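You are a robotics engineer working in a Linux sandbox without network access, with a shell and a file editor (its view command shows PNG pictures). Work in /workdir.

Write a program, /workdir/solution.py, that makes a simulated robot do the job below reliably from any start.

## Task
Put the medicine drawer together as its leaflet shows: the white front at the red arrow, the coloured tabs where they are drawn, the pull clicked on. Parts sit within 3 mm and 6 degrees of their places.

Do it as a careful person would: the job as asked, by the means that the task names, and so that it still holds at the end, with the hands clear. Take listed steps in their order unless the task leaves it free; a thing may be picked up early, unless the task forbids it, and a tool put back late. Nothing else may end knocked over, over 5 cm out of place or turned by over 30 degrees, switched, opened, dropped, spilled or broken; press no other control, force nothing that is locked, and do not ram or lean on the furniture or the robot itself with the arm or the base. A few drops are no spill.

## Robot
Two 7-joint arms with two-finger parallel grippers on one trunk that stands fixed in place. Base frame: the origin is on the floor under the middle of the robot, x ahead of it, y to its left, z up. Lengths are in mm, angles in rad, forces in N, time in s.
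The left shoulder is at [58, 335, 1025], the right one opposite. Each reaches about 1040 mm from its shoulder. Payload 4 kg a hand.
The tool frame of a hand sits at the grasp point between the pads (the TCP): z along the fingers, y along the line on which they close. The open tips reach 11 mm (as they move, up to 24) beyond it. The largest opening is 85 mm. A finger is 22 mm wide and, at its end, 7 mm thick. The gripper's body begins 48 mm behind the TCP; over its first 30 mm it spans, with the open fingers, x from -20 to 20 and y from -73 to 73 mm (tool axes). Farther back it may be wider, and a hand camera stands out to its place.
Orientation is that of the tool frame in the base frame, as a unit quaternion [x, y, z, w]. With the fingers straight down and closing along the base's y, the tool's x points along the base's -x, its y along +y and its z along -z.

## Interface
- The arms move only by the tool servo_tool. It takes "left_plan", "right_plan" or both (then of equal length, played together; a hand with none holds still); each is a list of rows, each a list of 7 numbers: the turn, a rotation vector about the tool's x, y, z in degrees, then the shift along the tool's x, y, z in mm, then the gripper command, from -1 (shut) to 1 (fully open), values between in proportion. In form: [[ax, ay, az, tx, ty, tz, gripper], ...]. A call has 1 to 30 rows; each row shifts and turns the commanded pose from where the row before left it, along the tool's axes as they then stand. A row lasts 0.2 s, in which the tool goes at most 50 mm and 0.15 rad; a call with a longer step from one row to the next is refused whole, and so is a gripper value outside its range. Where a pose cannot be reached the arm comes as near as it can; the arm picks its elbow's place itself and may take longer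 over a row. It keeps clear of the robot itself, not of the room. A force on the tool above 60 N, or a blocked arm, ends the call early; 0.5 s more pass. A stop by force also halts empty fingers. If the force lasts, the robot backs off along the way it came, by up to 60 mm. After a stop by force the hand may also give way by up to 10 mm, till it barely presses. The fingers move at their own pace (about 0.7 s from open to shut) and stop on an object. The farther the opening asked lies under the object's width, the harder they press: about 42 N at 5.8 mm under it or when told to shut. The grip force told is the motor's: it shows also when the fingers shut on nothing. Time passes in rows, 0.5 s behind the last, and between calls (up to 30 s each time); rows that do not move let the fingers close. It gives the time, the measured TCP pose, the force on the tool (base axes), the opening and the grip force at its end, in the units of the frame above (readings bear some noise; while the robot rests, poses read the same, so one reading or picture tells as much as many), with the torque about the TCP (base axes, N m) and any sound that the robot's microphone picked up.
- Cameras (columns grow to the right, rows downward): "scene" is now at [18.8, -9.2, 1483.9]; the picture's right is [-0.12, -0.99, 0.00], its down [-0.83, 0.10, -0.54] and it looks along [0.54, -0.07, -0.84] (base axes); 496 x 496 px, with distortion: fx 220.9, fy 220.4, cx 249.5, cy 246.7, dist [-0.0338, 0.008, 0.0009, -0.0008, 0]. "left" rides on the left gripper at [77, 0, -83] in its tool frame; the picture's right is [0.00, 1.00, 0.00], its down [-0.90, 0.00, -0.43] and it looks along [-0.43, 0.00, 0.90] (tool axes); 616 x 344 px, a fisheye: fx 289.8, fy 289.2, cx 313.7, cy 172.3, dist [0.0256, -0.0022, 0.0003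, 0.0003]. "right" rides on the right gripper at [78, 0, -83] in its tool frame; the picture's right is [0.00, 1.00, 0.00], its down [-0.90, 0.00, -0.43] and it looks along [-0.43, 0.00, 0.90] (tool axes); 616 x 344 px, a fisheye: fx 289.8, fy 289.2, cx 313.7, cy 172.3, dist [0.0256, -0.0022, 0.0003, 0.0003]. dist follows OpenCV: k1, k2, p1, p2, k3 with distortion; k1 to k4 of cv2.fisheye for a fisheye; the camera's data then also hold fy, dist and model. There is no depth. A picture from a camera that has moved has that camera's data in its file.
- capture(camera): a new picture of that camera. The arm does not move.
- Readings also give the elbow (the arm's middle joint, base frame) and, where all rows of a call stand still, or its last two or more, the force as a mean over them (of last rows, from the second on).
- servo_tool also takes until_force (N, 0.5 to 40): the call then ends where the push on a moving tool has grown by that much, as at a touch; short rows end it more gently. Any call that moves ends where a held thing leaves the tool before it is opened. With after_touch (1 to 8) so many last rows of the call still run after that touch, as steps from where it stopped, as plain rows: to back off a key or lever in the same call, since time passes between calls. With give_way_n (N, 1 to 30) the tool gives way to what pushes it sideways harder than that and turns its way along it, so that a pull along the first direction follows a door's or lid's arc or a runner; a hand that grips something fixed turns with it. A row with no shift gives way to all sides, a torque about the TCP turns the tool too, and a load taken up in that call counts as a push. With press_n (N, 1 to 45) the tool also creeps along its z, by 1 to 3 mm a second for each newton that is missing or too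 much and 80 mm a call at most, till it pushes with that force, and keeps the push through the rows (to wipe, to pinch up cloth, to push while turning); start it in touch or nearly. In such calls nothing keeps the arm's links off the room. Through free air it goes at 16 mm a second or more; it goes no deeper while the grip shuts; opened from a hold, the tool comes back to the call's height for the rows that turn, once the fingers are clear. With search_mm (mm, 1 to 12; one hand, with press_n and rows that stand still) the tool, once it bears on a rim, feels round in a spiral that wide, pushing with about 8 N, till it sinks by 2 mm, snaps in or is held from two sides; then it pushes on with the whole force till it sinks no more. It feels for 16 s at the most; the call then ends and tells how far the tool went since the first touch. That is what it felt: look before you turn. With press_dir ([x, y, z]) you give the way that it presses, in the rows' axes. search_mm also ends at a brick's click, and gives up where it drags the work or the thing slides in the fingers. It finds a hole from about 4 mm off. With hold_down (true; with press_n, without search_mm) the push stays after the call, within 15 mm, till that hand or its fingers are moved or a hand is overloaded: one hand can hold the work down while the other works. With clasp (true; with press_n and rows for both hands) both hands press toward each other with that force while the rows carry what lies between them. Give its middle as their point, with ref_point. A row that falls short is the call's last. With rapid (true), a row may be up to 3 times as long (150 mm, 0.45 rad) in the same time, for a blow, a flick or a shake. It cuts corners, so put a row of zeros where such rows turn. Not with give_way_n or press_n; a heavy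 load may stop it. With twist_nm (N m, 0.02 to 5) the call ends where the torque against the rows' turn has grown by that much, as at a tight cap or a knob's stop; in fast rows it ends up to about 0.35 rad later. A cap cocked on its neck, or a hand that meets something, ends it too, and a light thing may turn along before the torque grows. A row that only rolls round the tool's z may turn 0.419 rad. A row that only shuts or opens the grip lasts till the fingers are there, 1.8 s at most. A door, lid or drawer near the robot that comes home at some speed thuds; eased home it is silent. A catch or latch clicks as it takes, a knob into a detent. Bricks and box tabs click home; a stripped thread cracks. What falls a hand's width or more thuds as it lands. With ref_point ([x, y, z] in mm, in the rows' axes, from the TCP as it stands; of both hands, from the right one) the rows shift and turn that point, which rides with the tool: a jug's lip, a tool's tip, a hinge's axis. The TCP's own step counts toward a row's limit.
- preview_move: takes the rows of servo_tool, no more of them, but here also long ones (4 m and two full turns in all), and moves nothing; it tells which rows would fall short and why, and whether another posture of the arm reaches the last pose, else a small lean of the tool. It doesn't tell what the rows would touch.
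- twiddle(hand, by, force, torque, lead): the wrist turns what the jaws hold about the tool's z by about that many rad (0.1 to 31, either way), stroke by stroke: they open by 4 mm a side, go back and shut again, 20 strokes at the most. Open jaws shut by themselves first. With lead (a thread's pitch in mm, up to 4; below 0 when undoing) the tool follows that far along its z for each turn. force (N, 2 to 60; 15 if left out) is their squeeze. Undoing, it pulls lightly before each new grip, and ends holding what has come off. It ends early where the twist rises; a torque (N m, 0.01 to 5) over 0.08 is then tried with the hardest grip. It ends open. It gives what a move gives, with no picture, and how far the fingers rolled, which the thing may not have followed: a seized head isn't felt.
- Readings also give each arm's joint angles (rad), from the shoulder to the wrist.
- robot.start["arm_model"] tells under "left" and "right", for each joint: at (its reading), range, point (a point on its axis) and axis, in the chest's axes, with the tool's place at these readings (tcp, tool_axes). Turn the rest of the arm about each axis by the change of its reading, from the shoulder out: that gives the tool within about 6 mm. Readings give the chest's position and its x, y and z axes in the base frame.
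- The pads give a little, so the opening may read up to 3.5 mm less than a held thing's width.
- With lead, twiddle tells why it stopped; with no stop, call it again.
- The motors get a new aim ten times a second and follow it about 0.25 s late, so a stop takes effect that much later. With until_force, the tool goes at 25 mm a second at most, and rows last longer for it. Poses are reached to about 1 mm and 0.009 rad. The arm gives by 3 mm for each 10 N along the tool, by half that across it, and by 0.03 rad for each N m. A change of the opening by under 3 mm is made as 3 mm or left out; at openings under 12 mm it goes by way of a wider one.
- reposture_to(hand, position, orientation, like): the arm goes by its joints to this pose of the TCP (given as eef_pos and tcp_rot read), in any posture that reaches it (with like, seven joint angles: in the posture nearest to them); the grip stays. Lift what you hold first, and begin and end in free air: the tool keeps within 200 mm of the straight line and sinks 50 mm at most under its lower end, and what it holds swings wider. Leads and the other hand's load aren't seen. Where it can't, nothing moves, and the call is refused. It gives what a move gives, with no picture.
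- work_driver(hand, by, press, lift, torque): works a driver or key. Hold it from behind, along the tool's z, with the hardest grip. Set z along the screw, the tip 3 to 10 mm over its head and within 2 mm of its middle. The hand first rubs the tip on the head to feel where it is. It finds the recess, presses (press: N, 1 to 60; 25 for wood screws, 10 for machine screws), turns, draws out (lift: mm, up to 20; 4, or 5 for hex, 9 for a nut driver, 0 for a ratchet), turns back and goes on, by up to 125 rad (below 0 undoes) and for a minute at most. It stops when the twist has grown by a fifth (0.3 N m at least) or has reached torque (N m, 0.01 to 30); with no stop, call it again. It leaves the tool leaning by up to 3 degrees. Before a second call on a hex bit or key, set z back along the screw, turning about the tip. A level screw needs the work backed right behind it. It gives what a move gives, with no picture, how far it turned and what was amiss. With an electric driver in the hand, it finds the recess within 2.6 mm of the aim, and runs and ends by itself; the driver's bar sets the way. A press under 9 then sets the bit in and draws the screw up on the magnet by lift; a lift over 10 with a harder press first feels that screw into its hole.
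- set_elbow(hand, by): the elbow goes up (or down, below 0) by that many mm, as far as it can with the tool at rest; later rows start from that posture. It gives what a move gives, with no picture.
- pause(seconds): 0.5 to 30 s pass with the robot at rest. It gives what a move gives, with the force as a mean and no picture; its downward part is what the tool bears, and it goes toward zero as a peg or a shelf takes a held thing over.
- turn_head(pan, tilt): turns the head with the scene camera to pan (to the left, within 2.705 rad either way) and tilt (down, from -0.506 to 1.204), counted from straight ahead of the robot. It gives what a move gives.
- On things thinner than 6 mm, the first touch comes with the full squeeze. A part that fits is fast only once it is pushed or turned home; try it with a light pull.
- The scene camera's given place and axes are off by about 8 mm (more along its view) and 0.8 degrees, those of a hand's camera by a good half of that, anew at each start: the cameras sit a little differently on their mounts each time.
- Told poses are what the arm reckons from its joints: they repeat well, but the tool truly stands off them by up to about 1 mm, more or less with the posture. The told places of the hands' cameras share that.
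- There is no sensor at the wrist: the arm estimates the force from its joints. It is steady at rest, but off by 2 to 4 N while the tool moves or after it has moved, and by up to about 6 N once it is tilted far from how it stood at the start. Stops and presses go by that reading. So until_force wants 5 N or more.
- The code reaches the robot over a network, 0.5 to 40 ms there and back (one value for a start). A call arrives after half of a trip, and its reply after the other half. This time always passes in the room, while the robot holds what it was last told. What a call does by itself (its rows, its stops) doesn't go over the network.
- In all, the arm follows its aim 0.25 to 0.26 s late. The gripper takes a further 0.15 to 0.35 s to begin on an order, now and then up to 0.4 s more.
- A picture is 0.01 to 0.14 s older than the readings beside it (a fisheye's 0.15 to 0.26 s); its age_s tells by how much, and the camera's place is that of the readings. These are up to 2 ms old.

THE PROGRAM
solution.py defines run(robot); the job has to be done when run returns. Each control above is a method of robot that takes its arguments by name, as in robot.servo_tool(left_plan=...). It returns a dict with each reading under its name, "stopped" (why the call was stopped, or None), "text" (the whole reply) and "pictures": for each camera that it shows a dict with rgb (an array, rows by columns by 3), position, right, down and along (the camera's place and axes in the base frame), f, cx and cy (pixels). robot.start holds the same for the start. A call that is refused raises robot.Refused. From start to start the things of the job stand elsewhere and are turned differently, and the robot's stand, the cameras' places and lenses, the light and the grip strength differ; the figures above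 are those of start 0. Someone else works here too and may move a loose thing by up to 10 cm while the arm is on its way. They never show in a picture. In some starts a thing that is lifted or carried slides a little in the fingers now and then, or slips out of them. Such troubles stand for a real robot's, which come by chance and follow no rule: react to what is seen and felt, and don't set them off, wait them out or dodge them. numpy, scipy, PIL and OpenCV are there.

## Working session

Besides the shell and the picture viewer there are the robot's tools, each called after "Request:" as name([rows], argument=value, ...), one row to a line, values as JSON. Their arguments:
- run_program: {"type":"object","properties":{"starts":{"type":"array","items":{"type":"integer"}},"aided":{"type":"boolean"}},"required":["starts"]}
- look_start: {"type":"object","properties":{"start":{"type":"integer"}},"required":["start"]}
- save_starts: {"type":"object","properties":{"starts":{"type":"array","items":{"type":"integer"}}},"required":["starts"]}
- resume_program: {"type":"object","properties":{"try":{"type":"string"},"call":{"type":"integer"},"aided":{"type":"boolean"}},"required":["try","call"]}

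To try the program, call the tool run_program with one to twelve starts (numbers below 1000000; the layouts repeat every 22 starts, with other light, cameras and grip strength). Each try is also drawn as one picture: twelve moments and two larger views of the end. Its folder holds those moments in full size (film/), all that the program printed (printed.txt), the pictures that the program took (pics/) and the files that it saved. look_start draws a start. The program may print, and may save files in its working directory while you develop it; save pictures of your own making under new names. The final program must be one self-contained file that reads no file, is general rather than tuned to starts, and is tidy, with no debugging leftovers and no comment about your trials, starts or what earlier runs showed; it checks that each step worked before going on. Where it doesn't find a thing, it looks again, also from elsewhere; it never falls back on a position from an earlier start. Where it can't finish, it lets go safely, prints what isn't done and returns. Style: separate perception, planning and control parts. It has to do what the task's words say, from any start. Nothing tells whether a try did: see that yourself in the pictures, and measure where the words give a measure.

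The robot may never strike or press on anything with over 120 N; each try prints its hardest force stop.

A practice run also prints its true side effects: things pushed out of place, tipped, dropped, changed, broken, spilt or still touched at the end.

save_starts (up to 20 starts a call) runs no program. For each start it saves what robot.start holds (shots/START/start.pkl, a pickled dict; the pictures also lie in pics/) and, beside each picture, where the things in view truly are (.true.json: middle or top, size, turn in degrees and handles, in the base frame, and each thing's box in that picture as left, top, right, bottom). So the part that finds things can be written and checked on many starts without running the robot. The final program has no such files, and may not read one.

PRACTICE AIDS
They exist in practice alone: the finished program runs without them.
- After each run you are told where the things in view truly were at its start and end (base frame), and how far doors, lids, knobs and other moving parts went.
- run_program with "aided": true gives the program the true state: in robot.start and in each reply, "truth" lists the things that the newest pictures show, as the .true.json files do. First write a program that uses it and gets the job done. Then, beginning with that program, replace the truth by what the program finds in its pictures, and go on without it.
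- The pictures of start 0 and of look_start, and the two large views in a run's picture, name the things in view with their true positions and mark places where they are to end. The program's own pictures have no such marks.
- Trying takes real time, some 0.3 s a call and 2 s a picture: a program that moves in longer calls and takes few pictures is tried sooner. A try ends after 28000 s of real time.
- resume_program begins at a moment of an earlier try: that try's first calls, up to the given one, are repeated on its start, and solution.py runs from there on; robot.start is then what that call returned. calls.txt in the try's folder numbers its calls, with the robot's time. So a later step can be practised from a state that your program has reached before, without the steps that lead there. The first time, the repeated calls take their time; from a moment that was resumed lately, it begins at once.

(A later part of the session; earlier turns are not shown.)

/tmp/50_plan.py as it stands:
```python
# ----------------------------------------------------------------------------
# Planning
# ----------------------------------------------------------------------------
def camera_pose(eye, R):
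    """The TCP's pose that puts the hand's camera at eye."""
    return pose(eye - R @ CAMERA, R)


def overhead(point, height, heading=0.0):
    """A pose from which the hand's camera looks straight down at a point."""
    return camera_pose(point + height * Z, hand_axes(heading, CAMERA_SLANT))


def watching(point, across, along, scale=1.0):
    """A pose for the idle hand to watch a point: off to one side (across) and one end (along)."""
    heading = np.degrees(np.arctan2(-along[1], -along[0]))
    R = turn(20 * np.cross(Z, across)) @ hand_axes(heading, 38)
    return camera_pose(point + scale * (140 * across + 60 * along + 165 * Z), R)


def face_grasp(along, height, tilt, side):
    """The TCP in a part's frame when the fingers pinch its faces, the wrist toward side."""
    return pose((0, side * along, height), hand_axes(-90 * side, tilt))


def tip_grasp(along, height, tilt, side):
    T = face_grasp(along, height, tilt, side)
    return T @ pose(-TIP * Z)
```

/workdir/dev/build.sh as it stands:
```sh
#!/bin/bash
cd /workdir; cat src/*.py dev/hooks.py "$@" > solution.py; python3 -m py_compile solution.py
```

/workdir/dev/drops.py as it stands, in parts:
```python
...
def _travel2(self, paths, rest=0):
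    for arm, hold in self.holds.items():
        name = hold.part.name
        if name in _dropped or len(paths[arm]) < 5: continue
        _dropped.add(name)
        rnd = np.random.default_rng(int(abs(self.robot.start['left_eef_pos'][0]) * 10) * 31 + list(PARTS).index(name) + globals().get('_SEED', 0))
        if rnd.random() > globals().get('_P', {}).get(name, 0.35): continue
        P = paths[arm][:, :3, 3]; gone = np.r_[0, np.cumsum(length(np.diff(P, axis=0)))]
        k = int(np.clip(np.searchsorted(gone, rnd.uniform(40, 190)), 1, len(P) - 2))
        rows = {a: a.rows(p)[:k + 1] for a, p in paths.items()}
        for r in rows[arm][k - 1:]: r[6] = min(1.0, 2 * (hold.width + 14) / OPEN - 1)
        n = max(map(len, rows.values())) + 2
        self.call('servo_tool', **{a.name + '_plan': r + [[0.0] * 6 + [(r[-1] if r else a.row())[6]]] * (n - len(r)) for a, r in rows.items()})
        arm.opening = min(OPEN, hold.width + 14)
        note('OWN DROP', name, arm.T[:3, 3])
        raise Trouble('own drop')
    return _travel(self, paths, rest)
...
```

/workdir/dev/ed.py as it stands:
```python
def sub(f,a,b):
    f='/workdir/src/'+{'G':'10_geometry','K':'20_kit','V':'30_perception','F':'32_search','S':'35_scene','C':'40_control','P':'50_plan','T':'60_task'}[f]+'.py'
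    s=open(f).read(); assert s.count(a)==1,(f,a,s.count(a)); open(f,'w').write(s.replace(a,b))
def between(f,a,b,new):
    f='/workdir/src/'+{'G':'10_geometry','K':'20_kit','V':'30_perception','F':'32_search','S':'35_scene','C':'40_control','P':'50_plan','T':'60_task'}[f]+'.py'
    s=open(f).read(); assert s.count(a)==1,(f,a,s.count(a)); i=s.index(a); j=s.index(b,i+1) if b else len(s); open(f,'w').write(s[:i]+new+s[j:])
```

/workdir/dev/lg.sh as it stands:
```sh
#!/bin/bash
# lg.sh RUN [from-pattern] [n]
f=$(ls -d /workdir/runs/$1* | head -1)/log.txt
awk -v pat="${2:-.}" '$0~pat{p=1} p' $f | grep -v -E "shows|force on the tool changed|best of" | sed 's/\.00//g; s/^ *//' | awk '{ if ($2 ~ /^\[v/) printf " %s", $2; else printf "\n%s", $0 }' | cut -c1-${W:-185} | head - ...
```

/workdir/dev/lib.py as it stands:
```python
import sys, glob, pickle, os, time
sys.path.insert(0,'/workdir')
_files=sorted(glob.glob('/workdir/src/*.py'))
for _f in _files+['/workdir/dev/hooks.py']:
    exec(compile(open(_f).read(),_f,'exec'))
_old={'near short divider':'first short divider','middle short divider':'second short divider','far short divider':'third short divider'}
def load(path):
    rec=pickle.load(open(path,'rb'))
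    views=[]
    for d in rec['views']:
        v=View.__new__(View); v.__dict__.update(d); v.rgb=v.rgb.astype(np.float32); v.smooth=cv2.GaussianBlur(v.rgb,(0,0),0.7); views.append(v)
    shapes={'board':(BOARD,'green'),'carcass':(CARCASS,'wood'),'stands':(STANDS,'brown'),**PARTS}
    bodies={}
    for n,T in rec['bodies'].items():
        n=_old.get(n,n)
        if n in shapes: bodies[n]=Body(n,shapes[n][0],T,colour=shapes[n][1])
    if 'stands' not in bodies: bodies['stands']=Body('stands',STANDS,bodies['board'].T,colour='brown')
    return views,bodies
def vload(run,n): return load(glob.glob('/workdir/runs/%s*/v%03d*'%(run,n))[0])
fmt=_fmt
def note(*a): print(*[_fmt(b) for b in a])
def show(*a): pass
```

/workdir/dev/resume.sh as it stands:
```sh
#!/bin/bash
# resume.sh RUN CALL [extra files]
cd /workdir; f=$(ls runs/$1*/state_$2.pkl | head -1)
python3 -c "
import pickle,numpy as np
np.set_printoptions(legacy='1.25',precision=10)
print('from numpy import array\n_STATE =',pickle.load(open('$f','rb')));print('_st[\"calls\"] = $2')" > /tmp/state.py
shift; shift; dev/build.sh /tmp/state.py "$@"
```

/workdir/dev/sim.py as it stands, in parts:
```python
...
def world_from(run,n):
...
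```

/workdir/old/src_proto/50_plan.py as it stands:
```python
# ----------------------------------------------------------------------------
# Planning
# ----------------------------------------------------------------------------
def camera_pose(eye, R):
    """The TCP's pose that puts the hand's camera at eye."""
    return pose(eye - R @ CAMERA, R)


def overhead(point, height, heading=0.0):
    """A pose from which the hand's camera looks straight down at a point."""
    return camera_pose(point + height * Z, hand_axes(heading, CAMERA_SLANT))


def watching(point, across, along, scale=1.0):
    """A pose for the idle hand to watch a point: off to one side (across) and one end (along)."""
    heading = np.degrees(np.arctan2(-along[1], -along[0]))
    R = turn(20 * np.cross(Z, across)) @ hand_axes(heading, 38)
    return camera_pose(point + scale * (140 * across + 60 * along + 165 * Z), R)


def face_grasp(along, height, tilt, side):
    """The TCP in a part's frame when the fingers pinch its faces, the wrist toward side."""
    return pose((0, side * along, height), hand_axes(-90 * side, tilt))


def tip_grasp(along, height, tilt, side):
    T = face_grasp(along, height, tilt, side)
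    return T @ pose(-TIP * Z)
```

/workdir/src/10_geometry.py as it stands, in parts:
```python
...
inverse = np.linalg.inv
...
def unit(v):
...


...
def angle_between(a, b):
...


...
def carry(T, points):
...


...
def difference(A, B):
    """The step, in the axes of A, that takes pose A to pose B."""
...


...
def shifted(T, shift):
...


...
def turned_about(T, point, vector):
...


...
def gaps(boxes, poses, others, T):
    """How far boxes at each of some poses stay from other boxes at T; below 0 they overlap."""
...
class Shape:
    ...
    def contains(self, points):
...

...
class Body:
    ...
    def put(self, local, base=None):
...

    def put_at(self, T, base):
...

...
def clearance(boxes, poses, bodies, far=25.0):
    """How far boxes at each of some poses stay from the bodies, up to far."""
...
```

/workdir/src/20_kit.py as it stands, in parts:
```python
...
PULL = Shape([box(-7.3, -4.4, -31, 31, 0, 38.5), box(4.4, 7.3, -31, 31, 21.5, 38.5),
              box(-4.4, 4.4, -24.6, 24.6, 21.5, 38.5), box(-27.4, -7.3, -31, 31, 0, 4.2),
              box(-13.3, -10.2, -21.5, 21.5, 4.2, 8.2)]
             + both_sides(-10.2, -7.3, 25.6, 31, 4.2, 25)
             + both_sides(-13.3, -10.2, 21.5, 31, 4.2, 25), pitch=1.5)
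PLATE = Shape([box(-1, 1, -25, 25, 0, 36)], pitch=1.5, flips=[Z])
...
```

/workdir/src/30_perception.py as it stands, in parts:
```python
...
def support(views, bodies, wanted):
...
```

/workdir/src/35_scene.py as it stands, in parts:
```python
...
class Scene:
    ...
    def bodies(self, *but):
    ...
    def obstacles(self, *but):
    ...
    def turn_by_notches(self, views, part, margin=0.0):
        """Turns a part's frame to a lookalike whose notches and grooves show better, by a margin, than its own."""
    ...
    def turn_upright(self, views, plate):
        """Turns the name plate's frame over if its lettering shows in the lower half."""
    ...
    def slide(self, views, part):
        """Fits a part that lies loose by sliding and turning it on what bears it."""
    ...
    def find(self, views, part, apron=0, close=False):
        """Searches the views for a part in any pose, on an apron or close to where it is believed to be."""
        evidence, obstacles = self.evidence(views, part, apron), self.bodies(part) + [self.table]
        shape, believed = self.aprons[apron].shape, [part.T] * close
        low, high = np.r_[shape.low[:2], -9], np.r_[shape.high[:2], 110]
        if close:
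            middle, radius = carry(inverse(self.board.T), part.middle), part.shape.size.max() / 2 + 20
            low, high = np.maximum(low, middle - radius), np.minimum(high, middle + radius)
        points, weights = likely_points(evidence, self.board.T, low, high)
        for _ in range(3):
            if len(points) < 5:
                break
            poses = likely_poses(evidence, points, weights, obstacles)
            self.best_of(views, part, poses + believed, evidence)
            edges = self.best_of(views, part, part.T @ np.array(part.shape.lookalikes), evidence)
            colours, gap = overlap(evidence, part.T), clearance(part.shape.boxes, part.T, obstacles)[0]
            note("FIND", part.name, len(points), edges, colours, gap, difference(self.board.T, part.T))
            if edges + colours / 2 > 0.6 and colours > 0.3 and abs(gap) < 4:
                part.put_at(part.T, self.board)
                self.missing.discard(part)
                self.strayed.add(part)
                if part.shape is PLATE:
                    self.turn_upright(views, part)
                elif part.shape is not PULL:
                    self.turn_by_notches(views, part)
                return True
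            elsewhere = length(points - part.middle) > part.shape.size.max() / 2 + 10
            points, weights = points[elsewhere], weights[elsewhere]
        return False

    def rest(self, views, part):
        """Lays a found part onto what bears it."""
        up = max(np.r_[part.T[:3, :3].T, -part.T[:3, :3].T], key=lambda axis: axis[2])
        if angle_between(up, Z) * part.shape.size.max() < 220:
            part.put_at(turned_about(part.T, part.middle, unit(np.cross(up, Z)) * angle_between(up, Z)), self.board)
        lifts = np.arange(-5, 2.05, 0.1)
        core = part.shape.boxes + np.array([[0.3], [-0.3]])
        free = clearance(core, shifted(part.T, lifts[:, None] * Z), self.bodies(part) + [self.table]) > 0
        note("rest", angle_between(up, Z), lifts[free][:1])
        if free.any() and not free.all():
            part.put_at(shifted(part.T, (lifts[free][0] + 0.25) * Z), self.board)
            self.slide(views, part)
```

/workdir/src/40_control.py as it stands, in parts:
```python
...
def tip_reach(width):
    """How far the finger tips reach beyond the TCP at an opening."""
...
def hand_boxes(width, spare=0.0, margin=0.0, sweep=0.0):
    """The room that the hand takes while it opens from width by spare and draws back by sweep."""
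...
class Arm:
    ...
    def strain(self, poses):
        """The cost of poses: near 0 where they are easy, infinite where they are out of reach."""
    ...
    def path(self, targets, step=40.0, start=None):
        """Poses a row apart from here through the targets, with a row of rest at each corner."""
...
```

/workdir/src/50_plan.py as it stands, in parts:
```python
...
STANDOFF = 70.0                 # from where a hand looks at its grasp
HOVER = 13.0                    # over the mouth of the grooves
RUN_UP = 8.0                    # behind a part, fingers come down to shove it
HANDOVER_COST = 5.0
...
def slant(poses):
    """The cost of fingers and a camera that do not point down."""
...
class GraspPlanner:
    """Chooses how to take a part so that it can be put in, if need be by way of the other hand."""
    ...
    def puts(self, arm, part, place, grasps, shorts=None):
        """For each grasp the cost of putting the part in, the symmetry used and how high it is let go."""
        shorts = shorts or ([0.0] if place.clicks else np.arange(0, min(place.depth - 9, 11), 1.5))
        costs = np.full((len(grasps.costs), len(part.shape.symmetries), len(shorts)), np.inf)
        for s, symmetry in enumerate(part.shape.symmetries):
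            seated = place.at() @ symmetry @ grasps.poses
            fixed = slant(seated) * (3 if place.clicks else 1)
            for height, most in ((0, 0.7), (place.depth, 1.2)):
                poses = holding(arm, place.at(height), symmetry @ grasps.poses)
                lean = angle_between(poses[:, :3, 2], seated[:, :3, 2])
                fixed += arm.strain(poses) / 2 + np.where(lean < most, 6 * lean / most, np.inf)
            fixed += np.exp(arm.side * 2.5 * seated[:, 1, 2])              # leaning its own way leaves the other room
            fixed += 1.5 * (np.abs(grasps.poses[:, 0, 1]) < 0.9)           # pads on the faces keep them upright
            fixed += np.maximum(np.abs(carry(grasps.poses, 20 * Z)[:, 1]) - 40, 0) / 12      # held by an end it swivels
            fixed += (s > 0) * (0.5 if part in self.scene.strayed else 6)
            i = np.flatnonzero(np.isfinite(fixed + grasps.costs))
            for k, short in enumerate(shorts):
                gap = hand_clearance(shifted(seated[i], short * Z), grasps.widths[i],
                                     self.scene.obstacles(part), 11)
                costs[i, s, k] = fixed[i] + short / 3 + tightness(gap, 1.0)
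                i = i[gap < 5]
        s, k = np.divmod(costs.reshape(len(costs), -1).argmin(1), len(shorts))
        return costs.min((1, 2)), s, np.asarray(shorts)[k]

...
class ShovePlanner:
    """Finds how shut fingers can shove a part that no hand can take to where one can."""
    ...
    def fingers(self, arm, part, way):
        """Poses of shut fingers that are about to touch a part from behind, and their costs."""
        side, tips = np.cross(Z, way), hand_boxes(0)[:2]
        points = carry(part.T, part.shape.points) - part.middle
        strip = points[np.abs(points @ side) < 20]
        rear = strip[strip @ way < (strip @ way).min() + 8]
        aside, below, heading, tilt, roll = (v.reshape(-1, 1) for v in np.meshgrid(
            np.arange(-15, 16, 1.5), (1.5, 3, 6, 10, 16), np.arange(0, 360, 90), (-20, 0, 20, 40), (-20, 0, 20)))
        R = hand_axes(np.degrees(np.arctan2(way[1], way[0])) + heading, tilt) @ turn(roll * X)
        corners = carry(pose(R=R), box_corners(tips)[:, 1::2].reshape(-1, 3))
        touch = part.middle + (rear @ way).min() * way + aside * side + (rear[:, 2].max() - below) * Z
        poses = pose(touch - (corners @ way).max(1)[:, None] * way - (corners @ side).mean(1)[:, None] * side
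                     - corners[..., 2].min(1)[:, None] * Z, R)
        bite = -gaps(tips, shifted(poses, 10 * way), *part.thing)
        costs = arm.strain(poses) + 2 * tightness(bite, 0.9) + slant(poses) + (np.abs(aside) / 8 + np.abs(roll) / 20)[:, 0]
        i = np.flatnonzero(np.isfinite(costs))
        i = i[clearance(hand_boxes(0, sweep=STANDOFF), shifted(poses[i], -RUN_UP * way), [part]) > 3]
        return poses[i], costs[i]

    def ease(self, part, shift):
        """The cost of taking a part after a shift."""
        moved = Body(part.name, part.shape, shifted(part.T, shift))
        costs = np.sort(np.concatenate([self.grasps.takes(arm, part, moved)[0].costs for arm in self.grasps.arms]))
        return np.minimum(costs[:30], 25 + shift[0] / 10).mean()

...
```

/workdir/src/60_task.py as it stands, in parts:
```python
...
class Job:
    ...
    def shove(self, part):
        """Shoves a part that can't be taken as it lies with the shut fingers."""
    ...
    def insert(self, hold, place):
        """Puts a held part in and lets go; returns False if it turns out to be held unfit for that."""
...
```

Request:
resume_program(try="025_start28", call=34)

```text
start 28: the program ran to its end; ended at 623 s after 330 calls; force stops 0; side effects: none; picture: runs/027_start28/film.png
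truly, at the start (base frame, mm): drawer front middle [560.0, 175.0, 786.0], turned -90.0 degrees; drawer back middle [620.0, 175.0, 776.0], turned 90.0 degrees; long divider middle [680.0, -165.0, 774.0], turned 0.0 degrees; short divider middle [680.0, 175.0, 774.0], turned -90.0 degrees; red index tab middle [680.0, -230.0, 775.0], turned -90.0 degrees; short divider middle [800.0, 175.0, 774.0], turned -90.0 degrees; yellow index tab middle [740.0, -230.0, 775.0], turned -90.0 degrees; short divider middle [740.0, 175.0, 774.0], turned -90.0 degrees; blue index tab middle [800.0, -230.0, 775.0], turned -90.0 degrees; name plate middle [670.0, -298.0, 769.0], turned -90.0 degrees; teal pull middle [576.0, -217.0, 775.0], turned -117.0 degrees; medicine drawer carcass middle [690.0, -30.0, 778.0], turned -90.0 degrees; drawer parts board middle [680.0, -30.0, 760.0], turned -90.0 degrees; folded green t-shirt middle [661.0, -475.0, 771.0], turned -89.0 degrees; folded green t-shirt middle [660.0, -484.0, 750.0], turned -91.0 degrees; plaster pack middle [565.0, 370.0, 748.0], turned -87.0 degrees
truly, at the end (base frame, mm): drawer front middle [591.0, -29.0, 791.0], turned -90.0 degrees; drawer back middle [791.0, -30.0, 781.0], turned -90.0 degrees; long divider middle [691.0, -29.0, 779.0], turned 0.0 degrees; short divider middle [741.0, -29.0, 779.0], turned -90.0 degrees; red index tab middle [642.0, 7.0, 804.0], turned -89.0 degrees; short divider middle [641.0, -29.0, 779.0], turned -90.0 degrees; yellow index tab middle [691.0, -66.0, 804.0], turned -90.0 degrees; short divider middle [691.0, -29.0, 779.0], turned 90.0 degrees; blue index tab middle [741.0, 7.0, 804.0], turned -91.0 degrees; name plate middle [582.0, -30.0, 809.0], turned -90.0 degrees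; teal pull middle [581.0, -29.0, 806.0], turned -90.0 degrees; plaster pack middle [565.0, 370.0, 748.0], turned -87.0 degrees; folded green t-shirt middle [661.0, -475.0, 771.0], turned -89.0 degrees; gauze pack middle [640.0, 365.0, 748.0], turned -94.0 degrees; folded green t-shirt middle [660.0, -484.0, 750.0], turned -91.0 degrees; ointment pack middle [715.0, 370.0, 748.0], turned -88.0 degrees
Try 1 for the second short divider: the part slipped out of the fingers.
The drawer is put together.
```

```bash
cd /workdir; W=170 dev/lg.sh 027 "." 50;  dev/resume.sh 025_start29 65
```

```text
 [v001_close]
91.0 FIND back 2860 0.93 0.97 -0.05 [-115.03 165.69 3.78 -101.07 0.01 -148.77]
91.0 notches [6.50 -42.30]
91.0 rest 21.62 [-0.30]
91.0 plans [inf inf 13.98 15.73]
91.0 PICK back l w49.7 tip[-11 64 21] z[-0.94 0 -0.34] x[0 1 0] 12 skew 0 [v002_pick]
102.2 reached [-0.37 0.45 0.90 0.08 0.18 0.06] [-1.70 -0.90 0.10]
105.1 gripped 49.50 49.70 [-2.40 -2.70 2.30] [0.83 -0.32 -1.58 -0.40 0.02 0.07]
106.5 lifted 49.50
106.5 plans [inf 8.72]
106.5 HANDOVER l w49.7 tip[-11 65 21] z[-0.94 0 -0.35] x[0 1 -0] r w8.0 tip[0 -5 46] z[0 0.87 -0.50] x[0 0.50 0.90] [-40 190 115]
120.9 short of [2.31 2.27 -2.40 -0.52 0.29 0.06]
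122.0 in fingers [0.86]
122.0 notches [3.50 1.77]
122.0 measure [0.56 0.95] [0.69 0.72 0.58 -0.64 -1.69 -0.26] base [0.64 0.88] [v003_held]
125.9 reached [-0.03 0.63 0.84 0.03 -0.11 0] [1.10 -1.70 1.60]
128.5 gripped 8.20 8 [0.50 -2.10 0] [0.28 -0.20 -0.95 0.05 -0.07 -0.10]
131.1 plans [4.43]
140.1 in fingers [0.81]
140.1 notches [32.67 -19.88]
140.1 measure [0.90 0.77] [0.35 1.35 -1.08 0.05 -0.08 0.08] base [0.91 0.80] [v004_held]
140.1 miss [0.01 0.01 21.18 0.21 0.07 -0.05] 2.80
144.4 in fingers [0.79]
144.4 notches [31.81 -19.71]
144.4 measure [0.93 0.73] [-0.23 -0.42 0.07 -0.01 -0.08 -0.05] base [0.90 0.81] [v005_held]
144.4 miss [0.14 -0.34 0.39 -0.34 0.03 -0.13] 3.60
150.1 lowered [0.34 1.49 49.08 0.27 -0.30 -0.04] [-0.70 -2.80 5.90]
151.4 in fingers [0.80]
151.4 notches [32.39 -20.22]
151.4 measure [0.89 0.76] [0.16 0.24 0.11 0.04 -0.02 0.05] base [0.94 0.82] [v006_held]
151.4 miss [0.18 -1.02 23.15 -0.41 0.26 -0.03] 2.98
155.7 in fingers [0.79]
155.7 notches [31.68 -19.01]
155.7 measure [0.89 0.75] [-0.06 -0.10 -0.11 -0.01 0.03 -0.08] base [0.93 0.79] [v007_held]
155.7 miss [-0.19 0.31 -0.19 -0.06 -0.15 0] 3.76
163.7 lowered [0.21 -0.35 -0.47 -0.02 -0.19 0.07] [0.40 -2.50 5.10]
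166.6 in place [0.67]
166.6 SEATED back True [0.19 -0.21 -0.05 0.09 0.21 -0.11] [v008_done]
166.6 checkpoint at call 85
166.6 plans [1.15 1.09]
166.6 PICK front r w8.0 tip[0 1 30] z[0 0.26 -0.97] x[0 1 0.30] 22 skew 0 [v009_pick]
174.4 reached [0.20 -0.82 -0.42 -0.03 0.03 -0.06] [-0.20 -1.90 1.70]
177.2 gripped 8.20 8 [0 -2.40 1.20] [-0.34 0.48 0.05 -0.07 0.03 0.26]
178.8 lifted 8.20
178.8 plans [0.69]
182.9 in fingers [0.80]
182.9 measure [0.76 0.80] [0.07 0.56 0.22 0.17 0.53 0.07] base [0.78 0.74] [v010_held]
182.9 miss [1.30 0.76 10.82 0.09 1.03 0.12] 0.70
186.8 in fingers [0.80]
186.8 measure [0.82 0.79] [-0.23 0.33 -0.02 0.01 0.15 -0.01] base [0.81 0.77] [v011_held]
```

Request:
resume_program(try="025_start29", call=65)

```text
start 29: the program ran to its end; ended at 761 s after 291 calls; force stops 0; side effects: none; picture: runs/028_start29/film.png
truly, at the start (base frame, mm): drawer front middle [560.0, 225.0, 786.0], turned -90.0 degrees; drawer back middle [620.0, 225.0, 776.0], turned 90.0 degrees; long divider middle [680.0, -115.0, 774.0], turned 0.0 degrees; short divider middle [680.0, 225.0, 774.0], turned -90.0 degrees; red index tab middle [680.0, -180.0, 775.0], turned -90.0 degrees; short divider middle [800.0, 225.0, 774.0], turned -90.0 degrees; yellow index tab middle [740.0, -180.0, 775.0], turned -90.0 degrees; short divider middle [740.0, 225.0, 774.0], turned -90.0 degrees; blue index tab middle [800.0, -180.0, 775.0], turned -90.0 degrees; name plate middle [670.0, -248.0, 769.0], turned -90.0 degrees; teal pull middle [580.0, -205.0, 779.0], turned -90.0 degrees; medicine drawer carcass middle [690.0, 20.0, 778.0], turned -90.0 degrees; drawer parts board middle [680.0, 20.0, 760.0], turned -90.0 degrees; plaster pack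 middle [565.0, 420.0, 748.0], turned -87.0 degrees; gauze pack middle [640.0, 415.0, 748.0], turned -94.0 degrees; ointment pack middle [715.0, 420.0, 748.0], turned -88.0 degrees
truly, at the end (base frame, mm): drawer front middle [592.0, 21.0, 791.0], turned -90.0 degrees; drawer back middle [792.0, 20.0, 781.0], turned 90.0 degrees; long divider middle [692.0, 20.0, 779.0], turned 0.0 degrees; short divider middle [742.0, 21.0, 779.0], turned -90.0 degrees; red index tab middle [642.0, 56.0, 804.0], turned -89.0 degrees; short divider middle [642.0, 20.0, 779.0], turned -90.0 degrees; yellow index tab middle [692.0, -15.0, 804.0], turned -90.0 degrees; short divider middle [692.0, 21.0, 779.0], turned -90.0 degrees; blue index tab middle [742.0, 57.0, 804.0], turned -90.0 degrees; name plate middle [582.0, 20.0, 809.0], turned -90.0 degrees; teal pull middle [582.0, 21.0, 806.0], turned -90.0 degrees; plaster pack middle [565.0, 420.0, 748.0], turned -87.0 degrees; folded green t-shirt middle [661.0, -425.0, 771.0], turned -89.0 degrees; gauze pack middle [640.0, 415.0, 748.0], turned -94.0 degrees; folded green t-shirt middle [660.0, -433.0, 750.0], turned -91.0 degrees; ointment pack middle [715.0, 420.0, 748.0], turned -88.0 degrees
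Try 1 for the long divider: the long divider is no longer where it was.
The drawer is put together.
```

```bash
cd /workdir; W=170 dev/lg.sh 028 "." 50;  W=170 dev/lg.sh 027 "DROP" 24
```

```text
 [v001_search]
127.0 FIND long divider 1051 0.59 0.92 -0.69 [-3.58 -82.06 2.19 -1.69 1.64 90.01]
127.0 notches [71.08 -5.43] [v002_close]
146.5 FIND long divider 597 0.66 0.96 0.07 [-3.44 -81.08 0.70 -0.16 0.37 90.02]
146.5 notches [83.14 14.78]
146.5 rest 0.48 [-1]
146.5 plans [inf inf]
146.5 SHOVE long divider right 7.21 2.55 [72 0.05 0.01] [-0 0.64 -0.77] [-0 0.77 0.64] [v003_pick]
187.0 shoved 71.17 [2.50 -0.10 -0.80] [v004_close]
200.4 FIND long divider 368 0.65 0.90 -1.67 [13.60 -80.66 1.66 -2 -2.25 -90.29]
200.4 notches [57.71 3.87]
200.4 rest 2.66 []
200.4 plans [inf inf]
200.4 SHOVE long divider right 7.65 2.70 [45 -0.17 0] [0 0.34 -0.94] [0 0.94 0.34] [v005_pick]
234.2 TROUBLE the long divider is no longer where it was
234.2 checkpoint at call 92 [v006_search]
243.6 FIND long divider 1009 0.65 0.91 -1.86 [13.83 -81.70 2.63 -3.06 -2.83 -90.12]
243.6 notches [55.08 -0.83] [v007_close]
263.5 FIND long divider 739 0.73 0.96 0.16 [13.82 -80.28 0.90 -0.14 0.04 -90.23]
263.5 notches [82.26 15.03]
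263.5 rest 0.13 [-1.10]
263.5 plans [inf inf]
263.5 SHOVE long divider right 12.64 2.81 [45 0.03 0.01] [-0 0.34 -0.94] [-0 0.94 0.34] [v008_pick]
302.5 shoved 44.91 [-0.90 -1.60 -0.70] [v009_close]
315.9 FIND long divider 546 0.64 0.90 -3.19 [28.96 -79.90 1.73 -3.24 3.19 89.56]
315.9 notches [49.85 13.71]
315.9 rest 4.11 []
315.9 plans [inf inf]
315.9 SHOVE long divider right 28.79 23.80 [-12 0.07 -0] [0.34 -0 -0.94] [-0.94 0.01 -0.34]
351.3 short of [-1.99 -0.06 -2.32 -0.38 -0.55 0.15] [v010_pick]
356.8 shoved 12.27 [0.80 -1.10 -1.10]
374.2 short of [-0.37 3.20 0.28 -0.33 -0.14 0.29] [v011_close]
375.3 FIND long divider 511 0.62 0.87 0.01 [24.71 -79.81 1.05 -0.13 -0.09 -90.34]
375.3 notches [19.04 -14.74]
375.3 rest 0.14 [-1.30]
375.3 plans [inf inf]
375.3 SHOVE long divider right 6.38 2.78 [33 0.05 0.01] [-0 0.64 -0.77] [-0 0.77 0.64] [v012_pick]
414.2 shoved 33.19 [-0.90 -1.50 -1.10] [v013_close]
427.6 FIND long divider 1013 0.75 0.95 -0.14 [57.34 -79.84 1.30 -0.02 0.05 -90.42]
427.6 notches [55.72 -18.05]
427.6 rest 0.04 [-1.50]
427.6 plans [7.88 7.91]
427.6 PICK long divider l w4.0 tip[0 83 40] z[0 0.50 -0.87] x[0 0.90 0.50] 22 skew 0 [v014_pick]
440.4 reached [-0.55 0.09 -0.35 -0.02 0.02 -0.07] [-1.40 1.40 -1.60]
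443.1 gripped 4 4 [-1 1.70 -1.40] [0.21 -0.31 0.33 -0.02 0.02 -0.07]
444.5 lifted 4
444.5 plans [5.76]
448.1 in fingers [0.73]
448.1 notches [39.11 -45.36]
448.1 measure [0.25 0.73] [0.73 -0 -0.42 0.05 0.02 0.26] base [0.83 0.67] [v015_held]

273.5 DROP at [[713.80 44.50 890] [495.10 -315.50 1011.70]]
273.5 TROUBLE the part slipped out of the fingers
276.1 checkpoint at call 162 [v023_search]
284.9 FIND second short divider 4677 0.96 0.96 0.94 [31.78 173.57 5.59 105.56 10.68 -138.29]
284.9 notches [55.50 -8.37] [v024_close]
306.4 FIND second short divider 2490 0.93 0.97 0.52 [31.39 173.97 5.78 104.86 11.48 -138.82]
306.4 notches [46 -20.41]
306.4 rest 15.87 [-0.80]
306.4 plans [11.77 10.52 10.15 15.49]
306.4 PICK second short divider l w45.8 tip[6 48 22] z[0.98 0 -0.21] x[0 1 0] 22 skew 0 [v025_pick]
320.2 reached [-0.28 -0.19 0.86 -0.28 -0.05 -0.12] [0.80 -0.70 0.80]
323.4 gripped 45.20 45.80 [-1 0.40 3.60] [0.65 -0.18 -1.49 0.53 0.01 0.02]
324.8 lifted 45.20
324.8 plans [inf 6.35]
324.8 HANDOVER l w45.8 tip[5 49 21] z[0.98 0 -0.22] x[-0 1 0] r w4.0 tip[0 -22 29] z[0 0.50 -0.87] x[0 0.90 0.50] [10 190 80]
335.8 in fingers [0.49 0.16 0.21 0.32 0.21 0.14 0.14 0.27 0.47 0.32 0.10 0.09 0.25 0.49 0.21 0.16 0.14 0.10 0.25 0.21 0.51 0.34 0.30 0.38 0.25]
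335.8 notches [10 -6.33]
335.8 measure [0.75 0.32] [1.17 -0.53 -0.35 0.24 0.33 0.75] base [0.79 0.86] [v026_held]
347.5 reached [0.16 -0.31 -0.41 -0.06 0.03 0.12] [0.70 -2.10 2.20]
349.0 gripped 3.90 4 [1 -2.20 2.60] [0.08 -0.54 -0.36 -0.18 0.17 0.18]
351.6 plans [0.56]
356.2 in fingers [0.80]
356.2 notches [19.67 -9.76]
```

```bash
cd /workdir/dev && cat > /tmp/e4.py <<'EOF'
import sys; sys.path.insert(0,'/workdir/dev')
from ed import *
between('S','    def rest(self',None,'''    def rest(self, views, part):
        """Lays a found part onto what bears it; one that seems nearly level may be quite so."""
        up = max(np.r_[part.T[:3, :3].T, -part.T[:3, :3].T], key=lambda axis: axis[2])
        tilt, results = angle_between(up, Z), []
        level = turned_about(part.T, part.middle, unit(np.cross(up, Z)) * tilt)
        lifts, core = np.arange(-5, 2.05, 0.1), part.shape.boxes + np.array([[0.3], [-0.3]])
        for T in [level] * int(tilt < 8) + [part.T] * int(tilt * part.shape.size.max() > 220):
            free = clearance(core, shifted(T, lifts[:, None] * Z), self.bodies(part) + [self.table]) > 0
            borne = free.any() and not free.all()
            part.put_at(shifted(T, (lifts[free][0] + 0.25) * Z) if borne else T, self.board)
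            self.slide(views, part)
            results.append((support(views, self.bodies(), [part]) + 0.05 * borne, part.local))
        note("rest", tilt, [r[0] for r in results])
        part.put(max(results, key=lambda result: result[0])[1], self.board)


''')
sub('S','''        shape, believed = self.aprons[apron].shape, [part.T] * close
''','''        shape, before = self.aprons[apron].shape, part.T
''')
sub('S','poses + believed, evidence','poses + [before] * close, evidence')
sub('S','''                if part.shape is PLATE:
                    self.turn_upright(views, part)
                elif part.shape is not PULL:
                    self.turn_by_notches(views, part)
                return True
''','''                if part.shape is PLATE:
                    self.turn_upright(views, part)
                elif part.shape is not PULL:
                    self.turn_by_notches(views, part)
                least_turned = max(part.shape.symmetries, key=lambda S: np.trace((inverse(before) @ part.T @ S)[:3, :3]))
                part.put(part.local @ least_turned, self.board)
                return True
''')
sub('S','''            points, weights = points[elsewhere], weights[elsewhere]
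''','''            points, weights = points[elsewhere], weights[elsewhere]
        part.put_at(before, self.board)
''')
sub('P','''(0.5 if part in self.scene.strayed else 6)''','''(6 if part not in self.scene.strayed else 0.5 if symmetry[2, 2] > 0 else 4)''')
sub('P','''(1.5, 3, 6, 10, 16), np''','''(1.5, 3, 6, 10, 16, 22), np''')
between('P','        bite = -gaps(tips','    def ease(self','''        costs = arm.strain(poses) + slant(poses) + (np.abs(aside) / 8 + np.abs(roll) / 20)[:, 0]
        i = np.flatnonzero(np.isfinite(costs) & (gaps(tips, shifted(poses, 8 * way), *part.thing) < -1))
        i = i[clearance(hand_boxes(0), poses[i], self.scene.obstacles(part), 2.0) > 0.5]
        i = i[clearance(hand_boxes(0, sweep=STANDOFF), shifted(poses[i], -RUN_UP * way), [part], 4.0) > 3]
        flesh = np.random.default_rng(0).uniform((-10, -6, -19), (10, 6, -1), (500, 3)) + tip_reach(0) * Z
        bite = np.array([part.shape.contains(carry(T, flesh)).sum() for T in inverse(part.T) @ shifted(poses[i], 8 * way)])
        return poses[i], costs[i] + 20 / np.sqrt(bite + 1)

''')
EOF
python3 /tmp/e4.py; cat > /tmp/a3.py <<'EOF'
import sys; sys.path.insert(0,'/workdir/dev')
from sim import *
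import lib
lib.note=lambda *a: print('      ',*[fmt(b) for b in a]) if a[0] in('rest','FIND','SHOVE') else 0
for run,n,name in (('028',2,'long divider'),('028',4,'long divider'),('028',9,'long divider'),('027',1,'back'),('027',24,'second short divider'),('025_start26',42,'pull')):
    rig,S,pl,views=world_from(run,n); p=S.parts[name]; S.missing.add(p)
    S.find(views,p,1,close=True); S.rest(views,p); print(difference(S.board.T,p.T))
    if run=='028':
        t=time.time(); a,T,sh=ShovePlanner(S,GraspPlanner(S,rig.arms)).shove(p); print(carry(inverse(S.board.T)@T,tip_reach(0)*Z),time.time()-t)
EOF
python3 /tmp/a3.py
```

```text
       FIND long divider 597 0.66 0.96 0.07 [-3.44 -81.08 0.70 -0.16 0.37 90.02]
       rest 0.48 [0.71]
[ -3.4  -81.22  -0.03   0.     0.    90.03]
       SHOVE long divider right 11.42 2.88 [60.00 0.06 -0.00] [0.34 0.00 -0.94] [-0.00 1.00 0.00]
[-108.57  -91.77   42.37] 37.32195711135864
       FIND long divider 368 0.65 0.90 -1.67 [13.60 -80.66 1.66 -2.00 -2.25 -90.29]
       rest 2.66 [0.60 0.61]
[ 13.59 -81.08   1.65  -2.2    1.97  89.56]
       SHOVE long divider left 13.87 4.15 [33.00 -0.19 0.00] [0.34 -0.00 -0.94] [-0.01 -1.00 0.00]
[-91.78 -89.75  39.83] 32.43750977516174
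       FIND long divider 546 0.64 0.90 -3.19 [28.96 -79.90 1.73 -3.24 3.19 89.56]
       rest 4.11 [0.63 0.51]
[ 29.59 -80.26   1.66  -0.01   0.01 -90.45]
       SHOVE long divider right 10.39 2.29 [42.00 -0.27 -0.00] [0.34 -0.00 -0.94] [0.01 1.00 0.00]
[-75.66 -89.94  44.07] 31.011931896209717
       FIND back 2860 0.93 0.97 -0.05 [-115.03 165.69 3.78 -101.07 0.01 -148.77]
       rest 21.62 [0.96]
[ -68.59  165.79   22.14    0.07 -111.62   -0.08]
       FIND second short divider 2490 0.93 0.97 0.52 [31.39 173.97 5.78 104.86 11.48 -138.82]
       rest 15.87 [0.97]
[  31.73  173.19    5.23  104.86   11.48 -138.83]
       FIND pull 968 0.48 0.96 0.13 [-133.82 -216.53 2.10 -4.21 9.45 42.38]
       rest 10.11 [0.48]
[-134.05 -216.34   -0.55   -4.23    9.44   42.57]
```

```bash
cd /workdir/dev && sed -i 's/^RUN_UP = 8.0 /RUN_UP = 11.0/' ../src/50_plan.py && sed -i "s/for run,n,name in (\(.*\)('027',1.*/for run,n,name in (\1):/" /tmp/a3.py && python3 /tmp/a3.py | grep -v -E "FIND|rest"
```

```text
[ -3.4  -81.22  -0.03   0.     0.    90.03]
       SHOVE long divider left 8.26 2.55 [72.00 0.05 0.01] [0.00 0.00 -1.00] [0.00 -1.00 0.00]
[-109.    -91.72   29.97] 33.442513942718506
[ 13.59 -81.08   1.65  -2.2    1.97  89.56]
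       SHOVE long divider right 8.88 2.70 [45.00 -0.26 0.00] [0.00 0.00 -1.00] [0.01 1.00 0.00]
[-92.2  -89.75  25.44] 29.856518507003784
[ 29.59 -80.26   1.66  -0.01   0.01 -90.45]
       SHOVE long divider right 7.19 2.29 [42.00 -0.27 -0.00] [0.00 0.00 -1.00] [0.01 1.00 0.00]
[-76.09 -89.93  25.68] 27.46226477622986
```

```bash
cd /workdir/dev && cat > /tmp/e5.py <<'EOF'
import sys; sys.path.insert(0,'/workdir/dev')
from ed import *
sub('S','+ 0.05 * borne, part.local))','+ 0.05 * borne + 0.03 * (T is level), part.local))')
EOF
python3 /tmp/e5.py; cd /workdir; sed -i 's/rnd.uniform(40, 190)/rnd.uniform(30, 130)/' dev/drops.py; echo "_SEED=100" > /tmp/seed.py; dev/build.sh dev/drops.py /tmp/seed.py
```

```text
(no output)
```

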